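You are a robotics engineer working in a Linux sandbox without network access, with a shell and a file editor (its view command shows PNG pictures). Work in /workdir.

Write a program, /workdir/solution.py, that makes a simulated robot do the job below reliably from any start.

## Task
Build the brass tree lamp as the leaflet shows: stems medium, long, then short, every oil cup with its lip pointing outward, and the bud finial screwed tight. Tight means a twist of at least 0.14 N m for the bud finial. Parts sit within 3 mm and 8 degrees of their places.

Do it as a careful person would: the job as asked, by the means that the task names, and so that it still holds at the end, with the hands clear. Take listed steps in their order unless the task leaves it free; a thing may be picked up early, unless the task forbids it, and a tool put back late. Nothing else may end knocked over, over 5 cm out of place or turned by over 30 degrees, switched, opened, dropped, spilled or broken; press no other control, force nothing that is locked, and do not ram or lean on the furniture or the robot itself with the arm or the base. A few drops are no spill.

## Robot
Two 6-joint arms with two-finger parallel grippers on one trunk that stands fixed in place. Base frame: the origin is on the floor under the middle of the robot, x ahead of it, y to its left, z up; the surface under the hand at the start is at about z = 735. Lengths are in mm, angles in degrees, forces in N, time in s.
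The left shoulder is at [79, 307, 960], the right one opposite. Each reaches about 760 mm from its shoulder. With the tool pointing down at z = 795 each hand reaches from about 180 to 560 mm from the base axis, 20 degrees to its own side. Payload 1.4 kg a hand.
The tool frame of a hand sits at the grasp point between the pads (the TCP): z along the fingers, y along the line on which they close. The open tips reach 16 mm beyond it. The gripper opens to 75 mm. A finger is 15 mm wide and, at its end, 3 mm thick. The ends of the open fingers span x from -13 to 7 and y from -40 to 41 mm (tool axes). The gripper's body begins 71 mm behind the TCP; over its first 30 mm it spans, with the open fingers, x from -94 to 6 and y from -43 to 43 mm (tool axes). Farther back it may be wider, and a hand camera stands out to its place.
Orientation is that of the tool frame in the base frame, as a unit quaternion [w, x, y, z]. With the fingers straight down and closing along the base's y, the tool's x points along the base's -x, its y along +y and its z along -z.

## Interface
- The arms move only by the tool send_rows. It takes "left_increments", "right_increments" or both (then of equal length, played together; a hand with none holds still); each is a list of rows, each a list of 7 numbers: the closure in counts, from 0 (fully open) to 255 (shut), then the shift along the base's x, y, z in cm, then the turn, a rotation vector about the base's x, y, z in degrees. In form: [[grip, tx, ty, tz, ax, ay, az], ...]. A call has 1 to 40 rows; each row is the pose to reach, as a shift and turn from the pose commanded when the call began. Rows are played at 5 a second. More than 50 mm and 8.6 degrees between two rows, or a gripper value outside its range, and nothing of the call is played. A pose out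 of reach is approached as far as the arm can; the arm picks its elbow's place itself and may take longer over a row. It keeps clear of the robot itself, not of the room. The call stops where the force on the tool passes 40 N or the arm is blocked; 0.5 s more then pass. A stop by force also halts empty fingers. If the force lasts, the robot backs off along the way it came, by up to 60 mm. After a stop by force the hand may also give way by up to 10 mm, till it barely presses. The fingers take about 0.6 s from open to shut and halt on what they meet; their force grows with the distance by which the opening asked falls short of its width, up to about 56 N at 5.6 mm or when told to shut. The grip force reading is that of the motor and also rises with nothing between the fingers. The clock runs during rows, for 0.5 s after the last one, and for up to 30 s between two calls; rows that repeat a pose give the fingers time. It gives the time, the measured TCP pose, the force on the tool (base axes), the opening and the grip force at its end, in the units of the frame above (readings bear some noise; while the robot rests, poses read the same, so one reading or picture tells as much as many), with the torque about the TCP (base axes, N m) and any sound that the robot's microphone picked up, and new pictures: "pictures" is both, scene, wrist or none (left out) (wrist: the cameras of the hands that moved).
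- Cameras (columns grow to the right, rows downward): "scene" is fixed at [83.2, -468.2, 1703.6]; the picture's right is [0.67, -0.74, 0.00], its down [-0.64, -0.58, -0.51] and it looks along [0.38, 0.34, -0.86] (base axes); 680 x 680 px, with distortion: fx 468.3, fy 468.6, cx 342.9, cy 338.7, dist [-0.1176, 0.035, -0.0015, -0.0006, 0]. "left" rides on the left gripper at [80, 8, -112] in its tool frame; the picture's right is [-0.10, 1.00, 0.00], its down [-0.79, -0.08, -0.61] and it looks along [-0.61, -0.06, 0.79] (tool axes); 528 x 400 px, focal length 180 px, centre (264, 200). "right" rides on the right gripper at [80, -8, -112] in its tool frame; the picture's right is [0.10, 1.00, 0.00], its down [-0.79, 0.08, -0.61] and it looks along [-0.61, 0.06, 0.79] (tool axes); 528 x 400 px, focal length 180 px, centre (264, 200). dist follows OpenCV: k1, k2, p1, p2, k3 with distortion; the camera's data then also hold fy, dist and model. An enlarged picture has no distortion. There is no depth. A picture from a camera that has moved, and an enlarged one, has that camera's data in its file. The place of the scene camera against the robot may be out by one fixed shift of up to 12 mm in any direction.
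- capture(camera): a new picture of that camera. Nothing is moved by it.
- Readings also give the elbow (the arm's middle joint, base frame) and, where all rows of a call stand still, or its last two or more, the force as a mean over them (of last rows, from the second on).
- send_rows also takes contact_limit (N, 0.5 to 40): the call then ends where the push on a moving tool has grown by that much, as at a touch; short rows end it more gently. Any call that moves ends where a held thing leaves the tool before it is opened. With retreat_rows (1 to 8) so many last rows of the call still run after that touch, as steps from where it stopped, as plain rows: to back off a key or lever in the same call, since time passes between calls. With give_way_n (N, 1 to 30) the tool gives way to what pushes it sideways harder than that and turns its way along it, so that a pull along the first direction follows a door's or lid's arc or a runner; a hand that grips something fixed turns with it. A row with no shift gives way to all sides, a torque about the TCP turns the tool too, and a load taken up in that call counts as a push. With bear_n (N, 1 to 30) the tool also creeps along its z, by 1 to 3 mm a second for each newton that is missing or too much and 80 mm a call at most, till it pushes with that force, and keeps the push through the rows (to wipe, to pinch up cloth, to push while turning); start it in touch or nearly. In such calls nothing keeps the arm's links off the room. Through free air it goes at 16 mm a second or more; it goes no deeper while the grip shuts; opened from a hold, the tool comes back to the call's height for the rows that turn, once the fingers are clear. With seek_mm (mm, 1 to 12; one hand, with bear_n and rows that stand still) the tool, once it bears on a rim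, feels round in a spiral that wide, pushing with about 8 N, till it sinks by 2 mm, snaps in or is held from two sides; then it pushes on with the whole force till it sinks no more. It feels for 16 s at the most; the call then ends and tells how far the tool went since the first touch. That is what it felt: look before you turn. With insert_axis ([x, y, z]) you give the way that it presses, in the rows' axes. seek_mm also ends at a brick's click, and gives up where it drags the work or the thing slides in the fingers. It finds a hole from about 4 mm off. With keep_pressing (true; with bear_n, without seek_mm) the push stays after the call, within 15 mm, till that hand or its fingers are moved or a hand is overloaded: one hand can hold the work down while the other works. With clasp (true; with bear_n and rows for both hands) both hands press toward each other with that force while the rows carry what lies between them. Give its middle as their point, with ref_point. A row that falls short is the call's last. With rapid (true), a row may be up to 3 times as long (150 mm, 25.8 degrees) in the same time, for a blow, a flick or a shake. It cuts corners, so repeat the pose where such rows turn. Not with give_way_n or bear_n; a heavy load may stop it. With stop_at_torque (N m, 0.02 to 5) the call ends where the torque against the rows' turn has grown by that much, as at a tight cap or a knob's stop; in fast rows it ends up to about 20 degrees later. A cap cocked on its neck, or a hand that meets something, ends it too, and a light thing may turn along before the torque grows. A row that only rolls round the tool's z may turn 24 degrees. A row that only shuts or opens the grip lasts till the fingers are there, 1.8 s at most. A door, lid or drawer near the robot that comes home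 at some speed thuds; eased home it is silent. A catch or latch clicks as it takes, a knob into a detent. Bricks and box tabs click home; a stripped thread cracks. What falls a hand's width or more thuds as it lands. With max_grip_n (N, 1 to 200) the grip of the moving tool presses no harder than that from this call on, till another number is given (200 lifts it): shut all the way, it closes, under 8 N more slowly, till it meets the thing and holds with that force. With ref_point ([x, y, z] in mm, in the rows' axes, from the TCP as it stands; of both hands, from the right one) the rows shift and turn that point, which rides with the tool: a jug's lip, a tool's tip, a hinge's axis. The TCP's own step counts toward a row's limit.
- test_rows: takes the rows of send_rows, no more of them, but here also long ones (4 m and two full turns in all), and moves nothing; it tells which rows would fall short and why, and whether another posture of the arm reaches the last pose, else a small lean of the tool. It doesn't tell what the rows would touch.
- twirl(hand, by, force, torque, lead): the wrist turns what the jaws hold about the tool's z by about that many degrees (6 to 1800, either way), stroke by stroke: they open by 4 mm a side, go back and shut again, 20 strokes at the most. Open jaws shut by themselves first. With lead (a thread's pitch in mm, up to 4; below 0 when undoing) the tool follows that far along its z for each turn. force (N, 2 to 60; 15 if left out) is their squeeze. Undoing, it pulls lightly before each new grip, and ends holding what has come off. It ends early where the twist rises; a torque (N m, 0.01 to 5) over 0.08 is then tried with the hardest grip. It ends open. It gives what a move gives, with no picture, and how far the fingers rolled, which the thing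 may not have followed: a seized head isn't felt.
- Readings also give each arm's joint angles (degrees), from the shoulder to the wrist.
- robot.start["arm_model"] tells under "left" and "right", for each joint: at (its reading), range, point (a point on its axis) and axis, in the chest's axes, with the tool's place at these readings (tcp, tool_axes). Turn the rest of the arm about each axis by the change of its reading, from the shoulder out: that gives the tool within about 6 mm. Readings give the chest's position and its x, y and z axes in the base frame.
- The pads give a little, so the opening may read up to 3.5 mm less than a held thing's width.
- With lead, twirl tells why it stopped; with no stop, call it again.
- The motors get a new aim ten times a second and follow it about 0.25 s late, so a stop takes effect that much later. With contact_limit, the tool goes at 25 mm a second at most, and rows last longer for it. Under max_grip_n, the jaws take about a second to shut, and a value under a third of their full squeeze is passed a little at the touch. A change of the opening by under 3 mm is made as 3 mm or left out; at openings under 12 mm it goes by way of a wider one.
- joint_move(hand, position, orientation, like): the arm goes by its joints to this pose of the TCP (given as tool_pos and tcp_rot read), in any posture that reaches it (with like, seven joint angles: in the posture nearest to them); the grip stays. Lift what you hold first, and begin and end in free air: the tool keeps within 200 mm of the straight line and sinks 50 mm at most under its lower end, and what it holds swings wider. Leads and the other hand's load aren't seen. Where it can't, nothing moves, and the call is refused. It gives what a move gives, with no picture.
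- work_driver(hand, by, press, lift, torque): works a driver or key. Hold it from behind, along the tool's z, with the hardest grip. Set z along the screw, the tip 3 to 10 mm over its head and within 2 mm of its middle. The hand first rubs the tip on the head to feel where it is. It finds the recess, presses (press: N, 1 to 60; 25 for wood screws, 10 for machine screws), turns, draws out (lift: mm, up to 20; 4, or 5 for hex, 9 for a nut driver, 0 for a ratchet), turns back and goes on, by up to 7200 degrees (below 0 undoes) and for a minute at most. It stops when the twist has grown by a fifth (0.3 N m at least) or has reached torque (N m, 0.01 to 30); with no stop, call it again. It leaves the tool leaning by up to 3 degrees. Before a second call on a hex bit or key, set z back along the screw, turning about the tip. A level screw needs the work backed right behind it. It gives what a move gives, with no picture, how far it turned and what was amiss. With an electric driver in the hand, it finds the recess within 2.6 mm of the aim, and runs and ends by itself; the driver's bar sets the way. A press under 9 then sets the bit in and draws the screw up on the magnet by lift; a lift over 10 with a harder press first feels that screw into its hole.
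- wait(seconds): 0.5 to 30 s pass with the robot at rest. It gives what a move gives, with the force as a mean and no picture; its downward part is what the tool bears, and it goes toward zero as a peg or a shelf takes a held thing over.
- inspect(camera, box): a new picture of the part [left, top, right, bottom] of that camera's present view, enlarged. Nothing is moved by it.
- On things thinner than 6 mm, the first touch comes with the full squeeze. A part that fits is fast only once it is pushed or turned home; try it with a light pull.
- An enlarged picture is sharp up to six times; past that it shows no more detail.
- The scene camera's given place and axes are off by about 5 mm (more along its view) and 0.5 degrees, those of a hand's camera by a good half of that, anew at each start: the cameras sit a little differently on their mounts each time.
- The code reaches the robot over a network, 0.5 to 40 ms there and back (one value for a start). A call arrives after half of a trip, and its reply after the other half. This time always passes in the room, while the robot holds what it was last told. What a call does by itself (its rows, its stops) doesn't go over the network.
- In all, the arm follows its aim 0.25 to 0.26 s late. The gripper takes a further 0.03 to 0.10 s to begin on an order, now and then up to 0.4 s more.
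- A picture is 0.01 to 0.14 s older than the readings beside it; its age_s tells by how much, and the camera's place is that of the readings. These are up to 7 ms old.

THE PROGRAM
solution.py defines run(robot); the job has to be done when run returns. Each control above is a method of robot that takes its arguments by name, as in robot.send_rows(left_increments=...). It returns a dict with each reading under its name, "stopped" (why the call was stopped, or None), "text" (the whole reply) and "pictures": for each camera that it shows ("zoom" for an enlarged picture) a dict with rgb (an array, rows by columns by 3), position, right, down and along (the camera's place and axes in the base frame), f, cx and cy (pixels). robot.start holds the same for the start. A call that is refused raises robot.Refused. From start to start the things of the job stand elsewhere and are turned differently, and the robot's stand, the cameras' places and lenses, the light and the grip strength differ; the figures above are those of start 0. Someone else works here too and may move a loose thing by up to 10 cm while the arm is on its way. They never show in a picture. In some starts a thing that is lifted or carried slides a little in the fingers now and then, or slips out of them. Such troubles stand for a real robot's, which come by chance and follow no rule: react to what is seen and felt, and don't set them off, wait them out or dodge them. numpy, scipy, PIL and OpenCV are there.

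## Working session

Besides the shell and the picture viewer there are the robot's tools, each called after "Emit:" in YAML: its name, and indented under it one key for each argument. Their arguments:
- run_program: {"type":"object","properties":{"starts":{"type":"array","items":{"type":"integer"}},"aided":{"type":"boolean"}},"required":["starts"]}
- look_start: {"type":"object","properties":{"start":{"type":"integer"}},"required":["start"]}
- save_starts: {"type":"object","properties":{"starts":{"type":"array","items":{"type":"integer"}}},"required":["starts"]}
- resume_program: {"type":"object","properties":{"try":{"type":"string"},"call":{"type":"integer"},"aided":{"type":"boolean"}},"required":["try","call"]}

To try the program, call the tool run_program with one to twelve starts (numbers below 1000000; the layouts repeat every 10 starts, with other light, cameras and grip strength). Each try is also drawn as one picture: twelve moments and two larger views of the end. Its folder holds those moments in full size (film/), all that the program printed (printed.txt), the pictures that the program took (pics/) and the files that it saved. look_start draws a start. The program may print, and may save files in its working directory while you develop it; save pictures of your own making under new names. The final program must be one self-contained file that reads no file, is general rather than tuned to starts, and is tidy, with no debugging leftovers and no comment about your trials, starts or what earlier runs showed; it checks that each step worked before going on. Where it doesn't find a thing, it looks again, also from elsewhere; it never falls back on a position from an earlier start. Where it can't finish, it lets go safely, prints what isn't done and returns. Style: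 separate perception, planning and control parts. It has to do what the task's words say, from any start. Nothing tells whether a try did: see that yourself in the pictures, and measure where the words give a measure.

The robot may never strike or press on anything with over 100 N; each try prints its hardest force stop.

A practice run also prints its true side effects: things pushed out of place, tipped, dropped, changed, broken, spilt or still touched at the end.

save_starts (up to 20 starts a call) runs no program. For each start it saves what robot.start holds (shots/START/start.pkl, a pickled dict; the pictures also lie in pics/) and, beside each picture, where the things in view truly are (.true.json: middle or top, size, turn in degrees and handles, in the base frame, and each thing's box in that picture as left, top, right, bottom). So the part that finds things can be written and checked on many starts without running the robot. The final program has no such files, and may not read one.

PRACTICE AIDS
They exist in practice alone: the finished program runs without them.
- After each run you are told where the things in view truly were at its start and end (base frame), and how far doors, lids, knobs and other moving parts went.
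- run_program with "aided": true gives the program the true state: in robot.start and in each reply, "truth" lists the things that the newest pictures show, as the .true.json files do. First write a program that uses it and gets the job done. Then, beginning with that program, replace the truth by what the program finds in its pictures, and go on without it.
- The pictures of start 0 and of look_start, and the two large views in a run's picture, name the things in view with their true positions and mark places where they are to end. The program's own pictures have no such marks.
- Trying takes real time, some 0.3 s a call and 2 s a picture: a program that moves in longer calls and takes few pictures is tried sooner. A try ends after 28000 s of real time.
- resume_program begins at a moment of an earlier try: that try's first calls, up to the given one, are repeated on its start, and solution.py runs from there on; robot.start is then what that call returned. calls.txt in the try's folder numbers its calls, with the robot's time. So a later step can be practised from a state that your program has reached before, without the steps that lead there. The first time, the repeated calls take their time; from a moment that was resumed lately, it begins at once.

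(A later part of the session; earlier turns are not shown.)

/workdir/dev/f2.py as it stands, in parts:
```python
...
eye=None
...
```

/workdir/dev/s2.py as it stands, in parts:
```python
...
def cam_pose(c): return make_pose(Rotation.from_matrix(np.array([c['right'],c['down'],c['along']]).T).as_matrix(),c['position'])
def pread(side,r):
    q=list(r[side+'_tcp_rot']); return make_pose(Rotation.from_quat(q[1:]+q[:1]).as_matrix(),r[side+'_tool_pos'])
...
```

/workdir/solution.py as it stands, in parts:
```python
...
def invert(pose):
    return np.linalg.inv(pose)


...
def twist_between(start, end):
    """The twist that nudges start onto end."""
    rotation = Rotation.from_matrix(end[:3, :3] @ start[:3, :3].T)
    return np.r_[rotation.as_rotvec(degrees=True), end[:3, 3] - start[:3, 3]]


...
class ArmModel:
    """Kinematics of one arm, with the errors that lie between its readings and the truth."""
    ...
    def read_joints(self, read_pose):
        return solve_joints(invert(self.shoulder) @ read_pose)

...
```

View /workdir/view/a.png

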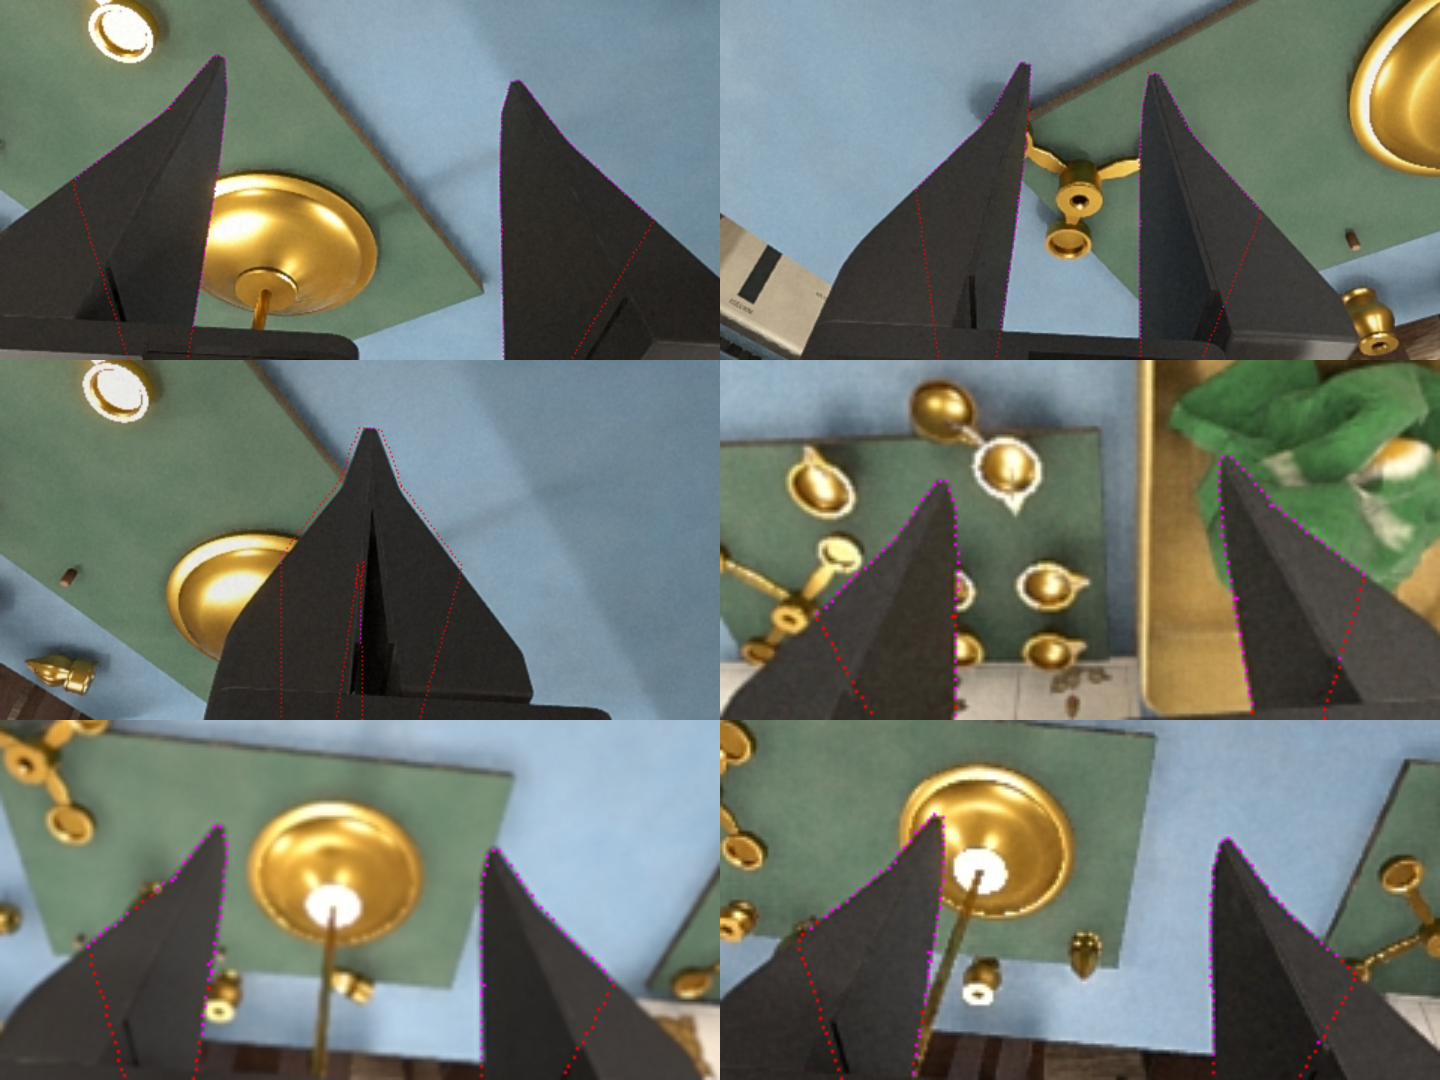

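```bash
cd /workdir
python3 - <<'E'
import sys; sys.path.insert(0,'dev')
from s2 import *
for s in (3,):
    log,G,_=pickle.load(open(f'runs/006_start{s}/log.pkl','rb'))
    for side,cmd,r,c in log:
        m=ArmModel([60,300 if side=='left' else -300,960],np.eye(4))
        M=invert(pread(side,r))@cam_pose(c)
        print(side,twist_between(cmd,pread(side,r)),M[:3,3],m.read_joints(pread(side,r))-m.read_joints(cmd),r[side+'_contact_force'],r[side+'_moment'])
print(r['text']); print(r.keys())
E
cat runs/006_start10/solution.py | tail -32; head -20 runs/006_start10/calls.txt
```

```text
import 1.6771841049194336 [('four-armed crown', 859, 10), ('three-armed crown', 587, 8), ('oil cup', 276, 4), ('medium stem', 342, 5), ('long stem', 374, 5), ('short stem', 254, 5), ('bud finial', 241, 5), ('lamp foot', 2645, 6)]
right [ 0.28  0.2   0.33 -0.9   0.91  0.02] [  79.51   -7.42 -111.61] [-0.04 -0.14  0.01  0.27 -0.37 -0.26] [1.5, 0.4, 0.6] [0.01, 0.07, -0.05]
right [ 0.11 -0.15 -0.3   0.62 -0.82  0.59] [  79.83   -7.98 -111.57] [-0.19 -0.05 -0.02 -0.09  0.03  0.12] [0.1, -0.5, -1.8] [0.04, -0.02, -0.01]
right [-0.05 -0.15  0.22  0.01  0.33  1.17] [  79.7    -7.93 -111.75] [-0.   -0.15 -0.06  0.04 -0.14 -0.18] [-1.2, 0.9, -1.7] [-0.01, -0.02, 0.01]
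right [ 0.15 -0.23  0.17  0.43  0.61  1.24] [  79.91   -7.98 -111.89] [ 0.06 -0.09 -0.18 -0.02  0.03 -0.12] [2.4, 1.3, 1.7] [0.05, -0.04, 0.04]
right [-0.04  0.34 -0.2   0.57 -0.94  1.49] [  79.89   -8.17 -111.74] [ 0.11  0.44 -0.74  0.45  0.31  0.27] [0.4, 0.2, 0.2] [0.0, -0.01, 0.01]
right [-0.01  0.12  0.39 -0.07 -0.1  -0.15] [  79.96   -7.91 -111.49] [-0.07  0.    0.02 -0.02 -0.25 -0.4 ] [-0.9, -1.4, -0.8] [0.05, -0.02, 0.0]
right [-0.22  0.06 -0.22 -1.04 -0.46  0.08] [  79.89   -8.06 -111.62] [ 0.03 -0.2   0.17  0.04  0.28  0.18] [3.2, -0.2, -0.3] [-0.02, 0.04, -0.01]
right [-0.11 -0.21  0.28 -0.05 -0.33 -0.47] [  79.91   -8.01 -111.52] [-0.01 -0.21  0.31 -0.33  0.02 -0.3 ] [0.7, -0.1, 0.4] [-0.02, -0.01, 0.01]
right [ 0.11  0.16  0.21 -1.03  0.52 -1.17] [  79.68   -7.48 -111.45] [-0.02 -0.14  0.32 -0.06 -0.17 -0.18] [1.4, -0.9, 0.7] [0.05, 0.0, 0.04]
right [-0.32 -0.44 -0.01  0.14 -0.56  0.36] [  79.62   -7.86 -111.42] [-0.02 -0.44  0.37 -0.46  0.13 -0.01] [-0.7, -0.8, 0.6] [-0.03, -0.03, -0.03]
right [ 0.07 -0.1   0.07 -0.11  1.82 -1.07] [  79.96   -8.14 -111.9 ] [ 0.23  0.15  0.06 -0.34  0.06  0.15] [-1.7, -0.5, 0.2] [0.0, -0.06, 0.04]
right [-0.06 -0.05 -0.03  0.98  1.69 -1.72] [  80.03   -8.23 -111.71] [ 0.31  0.17  0.25 -0.49  0.14  0.33] [-0.2, -0.9, -1.7] [0.0, -0.03, 0.01]
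right [ 0.11 -0.18  0.28  0.53 -0.71 -0.38] [  79.95   -8.1  -111.43] [-0.19 -0.08  0.17 -0.24 -0.15 -0.45] [0.1, 0.3, 0.2] [-0.03, -0.03, -0.04]
right [ 0.11  0.08  0.37 -0.24  0.34  0.55] [  79.77   -7.66 -111.31] [-0.09 -0.06 -0.07  0.13 -0.41 -0.23] [0.0, 0.6, -0.8] [-0.01, 0.03, 0.02]
right [-0.02 -0.18 -0.09  0.58  0.11  0.13] [  79.89   -8.35 -111.65] [ 0.03 -0.1   0.15 -0.3   0.03  0.14] [-1.8, 0.5, -1.7] [0.03, 0.03, -0.01]
right [ 0.27 -0.02  0.48 -1.13  0.22 -0.41] [  79.84   -7.71 -111.59] [-0.13 -0.34  0.56 -0.19 -0.45 -0.48] [3.0, -1.2, 1.9] [-0.01, 0.03, 0.04]
right [ 0.24  0.21  0.34 -0.66  0.29 -1.2 ] [  79.56   -7.53 -111.4 ] [-0.08 -0.24  0.47 -0.36 -0.42 -0.38] [2.2, 1.6, 2.3] [-0.01, 0.05, 0.02]
right [-0.13 -0.14 -0.11 -0.01 -0.46  0.93] [  80.21   -7.98 -111.62] [ 0.03 -0.05 -0.14  0.11  0.22  0.03] [-2.0, -0.5, -2.2] [-0.03, 0.02, -0.03]
right [ 0.08 -0.02  0.34  0.45 -0.1  -0.51] [  80.03   -7.89 -111.27] [-0.07 -0.12  0.35 -0.36 -0.28 -0.33] [1.3, 0.8, 0.7] [0.01, 0.02, 0.01]
right [ 0.06  0.38 -0.   -1.2   0.38 -1.44] [  79.82   -7.94 -111.65] [ 0.02 -0.01  0.14  0.25  0.07 -0.03] [2.3, -1.4, 1.5] [-0.06, 0.04, -0.01]
right [ 0.13  0.09  0.25 -0.07  1.09  0.97] [  79.8    -7.57 -111.58] [ 0.03  0.32 -0.78  0.39 -0.24 -0.13] [-1.2, -1.4, -1.5] [0.02, 0.01, 0.03]
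right [-0.22 -0.04 -0.18 -0.32  0.24 -0.7 ] [  79.95   -8.35 -111.54] [ 0.16 -0.02  0.18 -0.08  0.36  0.18] [-0.2, -0.5, -0.8] [-0.03, -0.01, -0.02]
left [ 0.03 -0.09  0.05  0.01 -0.99  0.33] [  79.88    8.75 -112.12] [-0.15 -0.05 -0.04  0.    0.   -0.21] [0.2, 0.0, 0.4] [0.01, 0.02, -0.01]
left [ 0.18  0.18 -0.47 -0.28  0.24  1.25] [  79.33    8.12 -111.48] [ 0.03 -0.07 -0.25  0.38  0.1   0.53] [0.7, 0.2, 0.4] [0.02, 0.06, -0.02]
left [-0.04  0.06 -0.07 -0.87  0.57 -0.17] [  78.99    7.84 -111.5 ] [ 0.1  -0.19  0.27 -0.13  0.11  0.17] [-2.5, 1.3, -0.3] [0.0, 0.02, 0.0]
left [ 0.29 -0.16  0.18  0.86 -0.41 -0.54] [  78.83    8.53 -111.98] [-0.32  0.01  0.19 -0.39 -0.52 -0.24] [1.5, -0.1, 1.5] [-0.01, 0.0, 0.0]
left [-0.21  0.08 -0.43  1.72 -0.81  0.64] [  79.81    8.5  -112.14] [ 0.14  0.39 -0.69  0.2   0.31  0.52] [-1.6, 1.3, -1.2] [-0.02, -0.02, -0.01]
left [-0.04  0.17 -0.23  0.34  0.66  0.27] [  79.39    8.36 -111.77] [ 0.19 -0.02 -0.07 -0.01  0.27  0.42] [-2.3, 1.9, -2.0] [-0.03, -0.02, 0.0]
left [ 0.05 -0.1   0.18  1.44  1.84  0.87] [  79.4     8.29 -111.94] [ 0.26  0.13 -0.38  0.13 -0.04  0.09] [-0.1, 0.1, 1.2] [0.03, -0.01, -0.01]
left [ 0.11  0.11  0.21  2.4  -0.09 -0.83] [  79.28    8.46 -111.81] [ 0.15  0.6  -0.36 -0.1  -0.07 -0.03] [0.6, -1.3, 1.0] [0.0, -0.01, 0.01]
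left [0.03 0.4  0.11 0.03 0.36 0.79] [  79.84    8.46 -111.96] [-0.01  0.32 -0.5   0.53 -0.15 -0.07] [0.6, 0.5, 0.3] [0.01, 0.04, 0.01]
left [ 0.03 -0.28 -0.02 -0.78 -0.17 -0.54] [  79.71    8.83 -112.22] [-0.1  -0.43  0.64 -0.49 -0.1  -0.04] [-2.7, 0.0, -2.4] [0.03, -0.03, 0.04]
left [-0.04 -0.29  0.01  0.5  -0.99  1.73] [  79.81    8.49 -112.12] [-0.14  0.01 -0.44  0.16 -0.13 -0.14] [1.4, -1.8, 1.2] [0.01, 0.04, 0.0]
left [ 0.15  0.16  0.11 -2.38  0.76  0.54] [  79.79    8.69 -111.9 ] [ 0.07 -0.39  0.4   0.14 -0.17 -0.  ] [0.0, -0.2, -0.3] [0.0, 0.0, 0.03]
left [ 0.02  0.36 -0.19  0.27  0.85 -1.15] [  79.31    8.32 -112.14] [ 0.25  0.34 -0.01 -0.02  0.14  0.42] [1.3, -0.2, 1.1] [-0.03, 0.02, -0.03]
left [-0.08  0.07 -0.12  0.06 -0.04 -0.01] [  79.16    8.24 -111.92] [ 0.12 -0.02  0.01 -0.03  0.24  0.12] [-0.2, 1.5, -1.2] [-0.03, -0.05, -0.02]
left [-0.02 -0.08 -0.18 -0.18  1.11 -0.46] [  79.33    7.86 -112.2 ] [ 0.23 -0.03  0.12 -0.13 -0.01  0.41] [-1.4, -0.7, -0.9] [-0.01, 0.05, -0.03]
left [-0.07  0.19  0.22 -1.12 -0.83 -0.12] [  79.07    8.32 -111.51] [-0.16  0.04 -0.06  0.3   0.04 -0.42] [-1.1, 0.4, 0.5] [0.04, 0.08, -0.04]
left [-0.01 -0.3   0.27  1.55  0.12 -0.08] [  79.56    8.16 -112.08] [ 0.06  0.03 -0.04 -0.24 -0.18 -0.18] [-2.6, 1.7, -0.7] [-0.02, -0.04, -0.01]
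left [ 0.38  0.    0.14  0.08  0.29 -0.2 ] [  79.57    8.73 -111.92] [-0.18  0.18 -0.17  0.23 -0.43 -0.08] [0.5, -0.4, 2.3] [0.01, -0.02, -0.02]
left [-0.15  0.22 -0.45  1.27  0.05  0.25] [  79.45    8.26 -112.19] [ 0.19  0.3  -0.5   0.12  0.36  0.61] [-2.5, 0.6, -0.8] [-0.02, 0.03, -0.04]
left [-0.04  0.16 -0.04  0.41  1.94 -0.38] [  79.08    8.07 -111.63] [ 0.35  0.14 -0.11 -0.06  0.19  0.39] [1.1, -0.3, -0.2] [-0.04, 0.01, 0.01]
left [-0.03 -0.05  0.27  0.49  0.52 -0.14] [  79.67    8.65 -112.11] [ 0.14  0.07 -0.04 -0.08  0.01 -0.13] [-3.2, -0.7, -0.3] [0.0, 0.02, 0.03]
left [ 0.36 -0.05  0.03 -0.23 -0.17 -0.37] [  80.      8.7  -112.47] [-0.23 -0.13  0.26 -0.26 -0.35 -0.25] [-1.5, -1.2, -0.7] [0.03, -0.02, 0.0]
time: 124.9
left_tool_pos: [320.2, 378.1, 912.9]
left_tcp_rot: [0.032, 0.495, 0.868, -0.016]
left_contact_force: [-1.5, -1.2, -0.7]
left_moment: [0.03, -0.02, 0.0]
left_gripper_width: 0.0
left_finger_force: 43.6
left_joint angles: [-10.3, 3.4, 0.0, 115.9, 59.1, 86.2, -69.7]
left_elbow: [95.0, 306.0, 1224.1]
right_tool_pos: [330.5, -400.6, 1069.6]
right_tcp_rot: [0.216, 0.0, 0.976, -0.002]
right_contact_force: [0.6, 0.1, -0.2]
right_moment: [0.0, -0.04, 0.0]
right_gripper_width: 0.0
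right_finger_force: 43.7
right_joint angles: [-22.6, -5.8, 0.0, 90.0, 72.5, 80.9, -20.7]
right_elbow: [54.2, -297.1, 1223.0]
left joints allow a turn about the tool's z of: [40.0, -200.0]
chest position: [-0.2, -0.0, 959.7]
chest axes: [[1.0, 0.0, 0.0], [0.0, 1.0, 0.0], [0.0, 0.0, 1.0]]
dict_keys(['stopped', 'text', 'time', 'left_tool_pos', 'left_tcp_rot', 'left_contact_force', 'left_moment', 'left_gripper_width', 'left_finger_force', 'left_joint angles', 'left_elbow', 'right_tool_pos', 'right_tcp_rot', 'right_contact_force', 'right_moment', 'right_gripper_width', 'right_finger_force', 'right_joint angles', 'right_elbow', "left joints allow a turn about the tool's z of", 'chest position', 'chest axes', 'truth', 'pictures'])
    d=np.array(P,float)-c['position']; x=d@c['right']/(d@c['along']); y=d@c['down']/(d@c['along'])
    k=c.get('dist',[0,0]); r2=x*x+y*y; s=1+k[0]*r2+k[1]*r2*r2
    return c['cx']+c['f']*x*s, c['cy']+c['f']*y*s
def ok(side,M):
    q=ik(side,M); return q is not None and abs(q[3])<85 and abs(q[4])<85 and abs(q[5])<115 and 25<q[2]<165
def run(robot):
    t0=time.time(); print('t0',t0)
    A=Arm(robot,'right'); B=Arm(robot,'left'); log=[]; sc=robot.start['pictures']['scene']; G=[]
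    truth=robot.start['truth']
    fy=[t for t in truth if 'three' in t['name']][0]['centre'][1]
    if sc['position'][2]<1100:
        p=np.array([300,-400,900.]); d=p-sc['position']; az=np.degrees(np.arctan2(d[1],d[0]))
        for dz,g in [(0,0),(-90,0),(-90,150),(-45,150),(0,255)]:
            A.grip=g; A.go(tool(p,az+dz,0),hold=3)
            for c,w in [(p+[0,0,50],75),(p+[0,0,130],150)]:
                u,v=proj(sc,c); G.append((A.last,robot.inspect(camera='scene',box=[int(u-w),int(v-w),int(u+w),int(v+w)])['pictures']['zoom']))
            G.append((A.last,robot.inspect(camera='right',box=[132,120,396,320])['pictures']['zoom']))
        A.grip=0
    rng=np.random.default_rng(0)
    for arm,side in ((A,'right'),(B,'left')):
        n=0
        while n<22:
            if side=='right': p=[rng.uniform(260,360),rng.uniform(-520,-20),rng.uniform(880,1060)] if n<14 else [rng.uniform(400,560),rng.uniform(-520,-20),rng.uniform(1050,1080)]
            else: p=[rng.uniform(280,480),rng.uniform(50,400),rng.uniform(900,1040)]
            M=tool(p,rng.uniform(-60,60),rng.uniform(-15,45))
            if not ok(side,M): continue
            if n==14 and side=='right': arm.go(tool([330,-300,1070],0,25))
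            arm.grip=255*(n%2); arm.go(M); n+=1
            r=robot.capture(camera=side); log.append((side,arm.cmd,arm.last,r['pictures'][side]))
        if side=='right': arm.go(tool([330,-400,1070],0,25))
    print('real',time.time()-t0)
    pickle.dump((log,G,truth),open('log.pkl','wb'))
1 3.0 s send_rows
2 3.0 s inspect
3 3.0 s inspect
4 3.1 s inspect
5 7.4 s send_rows
6 7.5 s inspect
7 7.5 s inspect
8 7.6 s inspect
9 9.1 s send_rows
10 9.1 s inspect
11 9.2 s inspect
12 9.2 s inspect
13 12.0 s send_rows
14 12.0 s inspect
15 12.0 s inspect
16 12.1 s inspect
17 14.8 s send_rows
18 14.9 s inspect
19 14.9 s inspect
20 15.0 s inspect
```

```bash
cd /workdir; python3 - <<'E'
import sys; sys.path.insert(0,'dev')
from s2 import *
for s in range(10):
    st=pickle.load(open(f'shots/{s}/start.pkl','rb'))
    am=st['arm_model']
    if s==0: print(am['right'] if not isinstance(am['right'],dict) else {k:v for k,v in am['right'].items()})
    T={}
    for ss in (s,s+10):
      for f in ('scene','left','right'):
        try: 
            for t in json.load(open(f'shots/{ss}/pics/000_{f}.true.json'))['things']: T[(t['name'],tuple(t.get('centre',[0])))]=t
        except FileNotFoundError: pass
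    print(s,st['chest position'],st['left_tool_pos'],st['right_tool_pos'])
    for (n,c),t in sorted(T.items()):
        if 'cup' in n and not t['tilt']: continue
        if 'shirt' in n: continue
        print('    ',n,c,t.get('yaw'),t.get('tilt'),t.get('foot_top_z'))
E
```

```text
import 1.4416828155517578 [('four-armed crown', 859, 10), ('three-armed crown', 587, 8), ('oil cup', 276, 4), ('medium stem', 342, 5), ('long stem', 374, 5), ('short stem', 254, 5), ('bud finial', 241, 5), ('lamp foot', 2645, 6)]
{'at': [11.78, 7.48, 0.0, 91.87, 80.64, 89.8, 11.66], 'range': [[-148.0, 173.0], [-88.0, 118.0], [0.0, 0.0], [2.0, 175.0], [-88.0, 88.0], [2.0, 178.0], [-118.0, 118.0]], 'point': [[60.0, -300.0, -40.9], [79.6, -295.9, 0.0], [79.6, -295.9, 0.0], [113.2, -288.9, 261.8], [359.4, -237.5, 281.1], [398.1, -229.5, 207.1], [359.4, -237.4, 171.8]], 'axis': [[0.0, 0.0, 1.0], [-0.2042, 0.9789, 0.0], [0.0, 0.0, 0.0], [-0.2042, 0.9789, 0.0], [-0.2042, 0.9789, 0.0], [-0.9789, -0.2042, 0.0], [-0.0007, 0.0035, -1.0]], 'slides': [False, False, False, False, False, False, False], 'tcp': [315.3, -237.1, 40.9], 'tool_axes': [[-1.0, -0.0022, 0.0007], [-0.0022, 1.0, 0.0035], [-0.0007, 0.0035, -1.0]]}
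0 [-0.1, 0.2, 960.2] [291.8, 412.3, 971.2] [315.3, -237.1, 1001.0]
     brass oil cup (360.0, 303.0, 751.0) 46.0 55 [722.0, 781.0]
     bud finial (672.0, -294.0, 748.0) -57.0 90 [735.0, 762.0]
     four-armed crown (520.0, 140.0, 759.0) -90.0 0 [747.0, 771.0]
     lamp foot (478.0, -260.0, 863.0) -90.0 0 [747.0, 980.0]
     long lamp stem (637.0, -515.0, 750.0) 88.0 90 [730.0, 770.0]
     medium lamp stem (669.0, -376.0, 757.0) -153.0 0 [735.0, 779.0]
     short lamp stem (551.0, -473.0, 761.0) -163.0 0 [747.0, 775.0]
     three-armed crown (428.0, -476.0, 759.0) -12.0 0 [747.0, 771.0]
     washing basket (420.0, 555.0, 780.0) 0.0 0 [735.0, 825.0]
1 [-0.2, -0.2, 960.2] [263.6, 460.9, 975.1] [297.3, -152.6, 1002.7]
     bud finial (588.0, -143.0, 760.0) -126.0 90 [747.0, 774.0]
     four-armed crown (499.0, 242.0, 759.0) -90.0 0 [747.0, 771.0]
     lamp foot (478.0, -160.0, 863.0) -90.0 0 [747.0, 980.0]
     long lamp stem (516.0, -315.0, 777.0) 2.0 0 [747.0, 807.0]
     medium lamp stem (626.0, -260.0, 757.0) 176.0 0 [735.0, 779.0]
     short lamp stem (558.0, -461.0, 751.0) -176.0 90 [728.0, 773.0]
     three-armed crown (405.0, -378.0, 759.0) -77.0 0 [747.0, 771.0]
     washing basket (420.0, 655.0, 780.0) 0.0 0 [735.0, 825.0]
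2 [0.1, -0.2, 960.0] [292.1, 408.6, 970.6] [327.1, -220.4, 973.5]
     brass oil cup (356.0, 339.0, 747.0) 55.0 56 [712.0, 782.0]
     bud finial (668.0, -220.0, 748.0) -67.0 90 [735.0, 762.0]
     four-armed crown (520.0, 90.0, 759.0) -90.0 0 [747.0, 771.0]
     lamp foot (478.0, -310.0, 863.0) -90.0 0 [747.0, 980.0]
     long lamp stem (493.0, -492.0, 777.0) -43.0 0 [747.0, 807.0]
     medium lamp stem (627.0, -308.0, 757.0) -52.0 0 [735.0, 779.0]
     short lamp stem (641.0, -552.0, 751.0) -99.0 90 [728.0, 773.0]
     three-armed crown (369.0, -536.0, 759.0) 159.0 0 [747.0, 771.0]
     washing basket (420.0, 505.0, 780.0) 0.0 0 [735.0, 825.0]
3 [-0.2, -0.0, 959.7] [294.8, 407.8, 1007.1] [320.5, -231.8, 1026.5]
     brass oil cup (349.0, 203.0, 747.0) -76.0 56 [712.0, 782.0]
     bud finial (573.0, -220.0, 773.0) -90.0 0 [747.0, 799.0]
     four-armed crown (520.0, 90.0, 759.0) -90.0 0 [747.0, 771.0]
     lamp foot (478.0, -310.0, 863.0) -90.0 0 [747.0, 980.0]
     long lamp stem (592.0, -483.0, 777.0) 171.0 0 [747.0, 807.0]
     medium lamp stem (622.0, -316.0, 757.0) 39.0 0 [735.0, 779.0]
     short lamp stem (573.0, -540.0, 761.0) -90.0 0 [747.0, 775.0]
     three-armed crown (461.0, -531.0, 759.0) -69.0 0 [747.0, 771.0]
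     washing basket (420.0, 505.0, 780.0) 0.0 0 [735.0, 825.0]
4 [-0.0, -0.1, 960.0] [291.6, 411.2, 971.2] [296.5, -260.3, 1009.5]
     brass oil cup (343.0, 275.0, 747.0) 168.0 43 [716.0, 778.0]
     brass oil cup (352.0, 372.0, 747.0) -95.0 56 [712.0, 782.0]
     bud finial (625.0, -298.0, 748.0) 122.0 90 [735.0, 762.0]
     four-armed crown (452.0, 62.0, 759.0) 97.0 0 [747.0, 771.0]
     lamp foot (478.0, -260.0, 863.0) -90.0 0 [747.0, 980.0]
     lamp work board (488.0, -330.0, 747.0) -90.0 0 [735.0, 759.0]
     long lamp stem (560.0, -467.0, 777.0) 139.0 0 [747.0, 807.0]
     medium lamp stem (637.0, -380.0, 757.0) -36.0 0 [735.0, 779.0]
     short lamp stem (547.0, -548.0, 751.0) 167.0 90 [735.0, 766.0]
     three-armed crown (407.0, -448.0, 759.0) -179.0 0 [747.0, 771.0]
     washing basket (420.0, 555.0, 780.0) 0.0 0 [735.0, 825.0]
5 [0.2, 0.0, 960.0] [305.4, 134.9, 994.5] [246.8, -477.5, 972.8]
     brass oil cup (352.0, 319.0, 747.0) -95.0 56 [712.0, 782.0]
     bud finial (586.0, -154.0, 760.0) 170.0 90 [743.0, 777.0]
     four-armed crown (520.0, 190.0, 759.0) -90.0 0 [747.0, 771.0]
     lamp foot (478.0, -210.0, 863.0) -90.0 0 [747.0, 980.0]
     lamp parts board (488.0, 280.0, 741.0) -90.0 0 [735.0, 747.0]
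     lamp work board (488.0, -280.0, 747.0) -90.0 0 [735.0, 759.0]
     leaflet (668.0, 270.0, 882.0) -90.0 0 [735.0, 1030.0]
     long lamp stem (343.0, -342.0, 750.0) -89.0 90 [735.0, 765.0]
     medium lamp stem (624.0, -253.0, 757.0) 11.0 0 [735.0, 779.0]
     short lamp stem (640.0, -457.0, 751.0) -78.0 90 [730.0, 771.0]
     three-armed crown (482.0, -438.0, 759.0) 121.0 0 [747.0, 771.0]
6 [0.0, -0.0, 960.0] [284.5, 424.8, 972.4] [313.2, -239.8, 973.3]
     bud finial (669.0, -210.0, 748.0) -31.0 90 [735.0, 762.0]
     four-armed crown (520.0, 140.0, 759.0) -90.0 0 [747.0, 771.0]
     lamp foot (478.0, -260.0, 863.0) -90.0 0 [747.0, 980.0]
     lamp parts board (488.0, 230.0, 741.0) -90.0 0 [735.0, 747.0]
     long lamp stem (573.0, -425.0, 777.0) -90.0 0 [747.0, 807.0]
     medium lamp stem (646.0, -322.0, 757.0) -5.0 0 [735.0, 779.0]
     short lamp stem (573.0, -490.0, 761.0) -90.0 0 [747.0, 775.0]
     three-armed crown (448.0, -499.0, 759.0) -128.0 0 [747.0, 771.0]
     washing basket (420.0, 555.0, 780.0) 0.0 0 [735.0, 825.0]
7 [-0.0, 0.2, 960.1] [288.8, 420.0, 972.6] [337.7, -262.8, 973.1]
     brass oil cup (349.0, 273.0, 747.0) -128.0 56 [712.0, 782.0]
     bud finial (616.0, -358.0, 752.0) 2.0 127 [725.0, 778.0]
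     four-armed crown (520.0, 140.0, 759.0) -90.0 0 [747.0, 771.0]
     lamp foot (478.0, -260.0, 863.0) -90.0 0 [747.0, 980.0]
     long lamp stem (573.0, -425.0, 777.0) -90.0 0 [747.0, 807.0]
     medium lamp stem (642.0, -250.0, 753.0) -125.0 75 [725.0, 782.0]
     short lamp stem (342.0, -344.0, 751.0) 97.0 90 [730.0, 771.0]
     three-armed crown (442.0, -451.0, 759.0) -23.0 0 [747.0, 771.0]
     washing basket (420.0, 555.0, 780.0) 0.0 0 [735.0, 825.0]
8 [-0.0, 0.1, 960.1] [267.3, 450.7, 1012.9] [306.5, -132.1, 995.5]
     bud finial (654.0, -175.0, 748.0) -111.0 90 [735.0, 762.0]
     four-armed crown (516.0, 241.0, 759.0) -87.0 0 [747.0, 771.0]
     lamp foot (478.0, -160.0, 863.0) -90.0 0 [747.0, 980.0]
     lamp work board (488.0, -230.0, 747.0) -90.0 0 [735.0, 759.0]
     long lamp stem (482.0, -424.0, 777.0) 86.0 0 [747.0, 807.0]
     medium lamp stem (646.0, -233.0, 753.0) 91.0 90 [729.0, 777.0]
     short lamp stem (573.0, -390.0, 761.0) -90.0 0 [747.0, 775.0]
     three-armed crown (451.0, -323.0, 759.0) -180.0 0 [747.0, 771.0]
     washing basket (420.0, 655.0, 780.0) 0.0 0 [735.0, 825.0]
9 [-0.0, 0.0, 960.1] [286.7, 424.3, 1005.5] [292.4, -160.8, 1005.6]
     brass oil cup (351.0, 256.0, 747.0) -110.0 56 [712.0, 782.0]
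     bud finial (655.0, -313.0, 748.0) 156.0 90 [735.0, 762.0]
     four-armed crown (520.0, 140.0, 759.0) -90.0 0 [747.0, 771.0]
     lamp foot (478.0, -260.0, 863.0) -90.0 0 [747.0, 980.0]
     long lamp stem (563.0, -398.0, 777.0) -7.0 0 [747.0, 807.0]
     medium lamp stem (592.0, -255.0, 769.0) 125.0 0 [747.0, 791.0]
     short lamp stem (594.0, -514.0, 761.0) -29.0 0 [747.0, 775.0]
     three-armed crown (413.0, -466.0, 759.0) 105.0 0 [747.0, 771.0]
     washing basket (420.0, 555.0, 780.0) 0.0 0 [735.0, 825.0]
```

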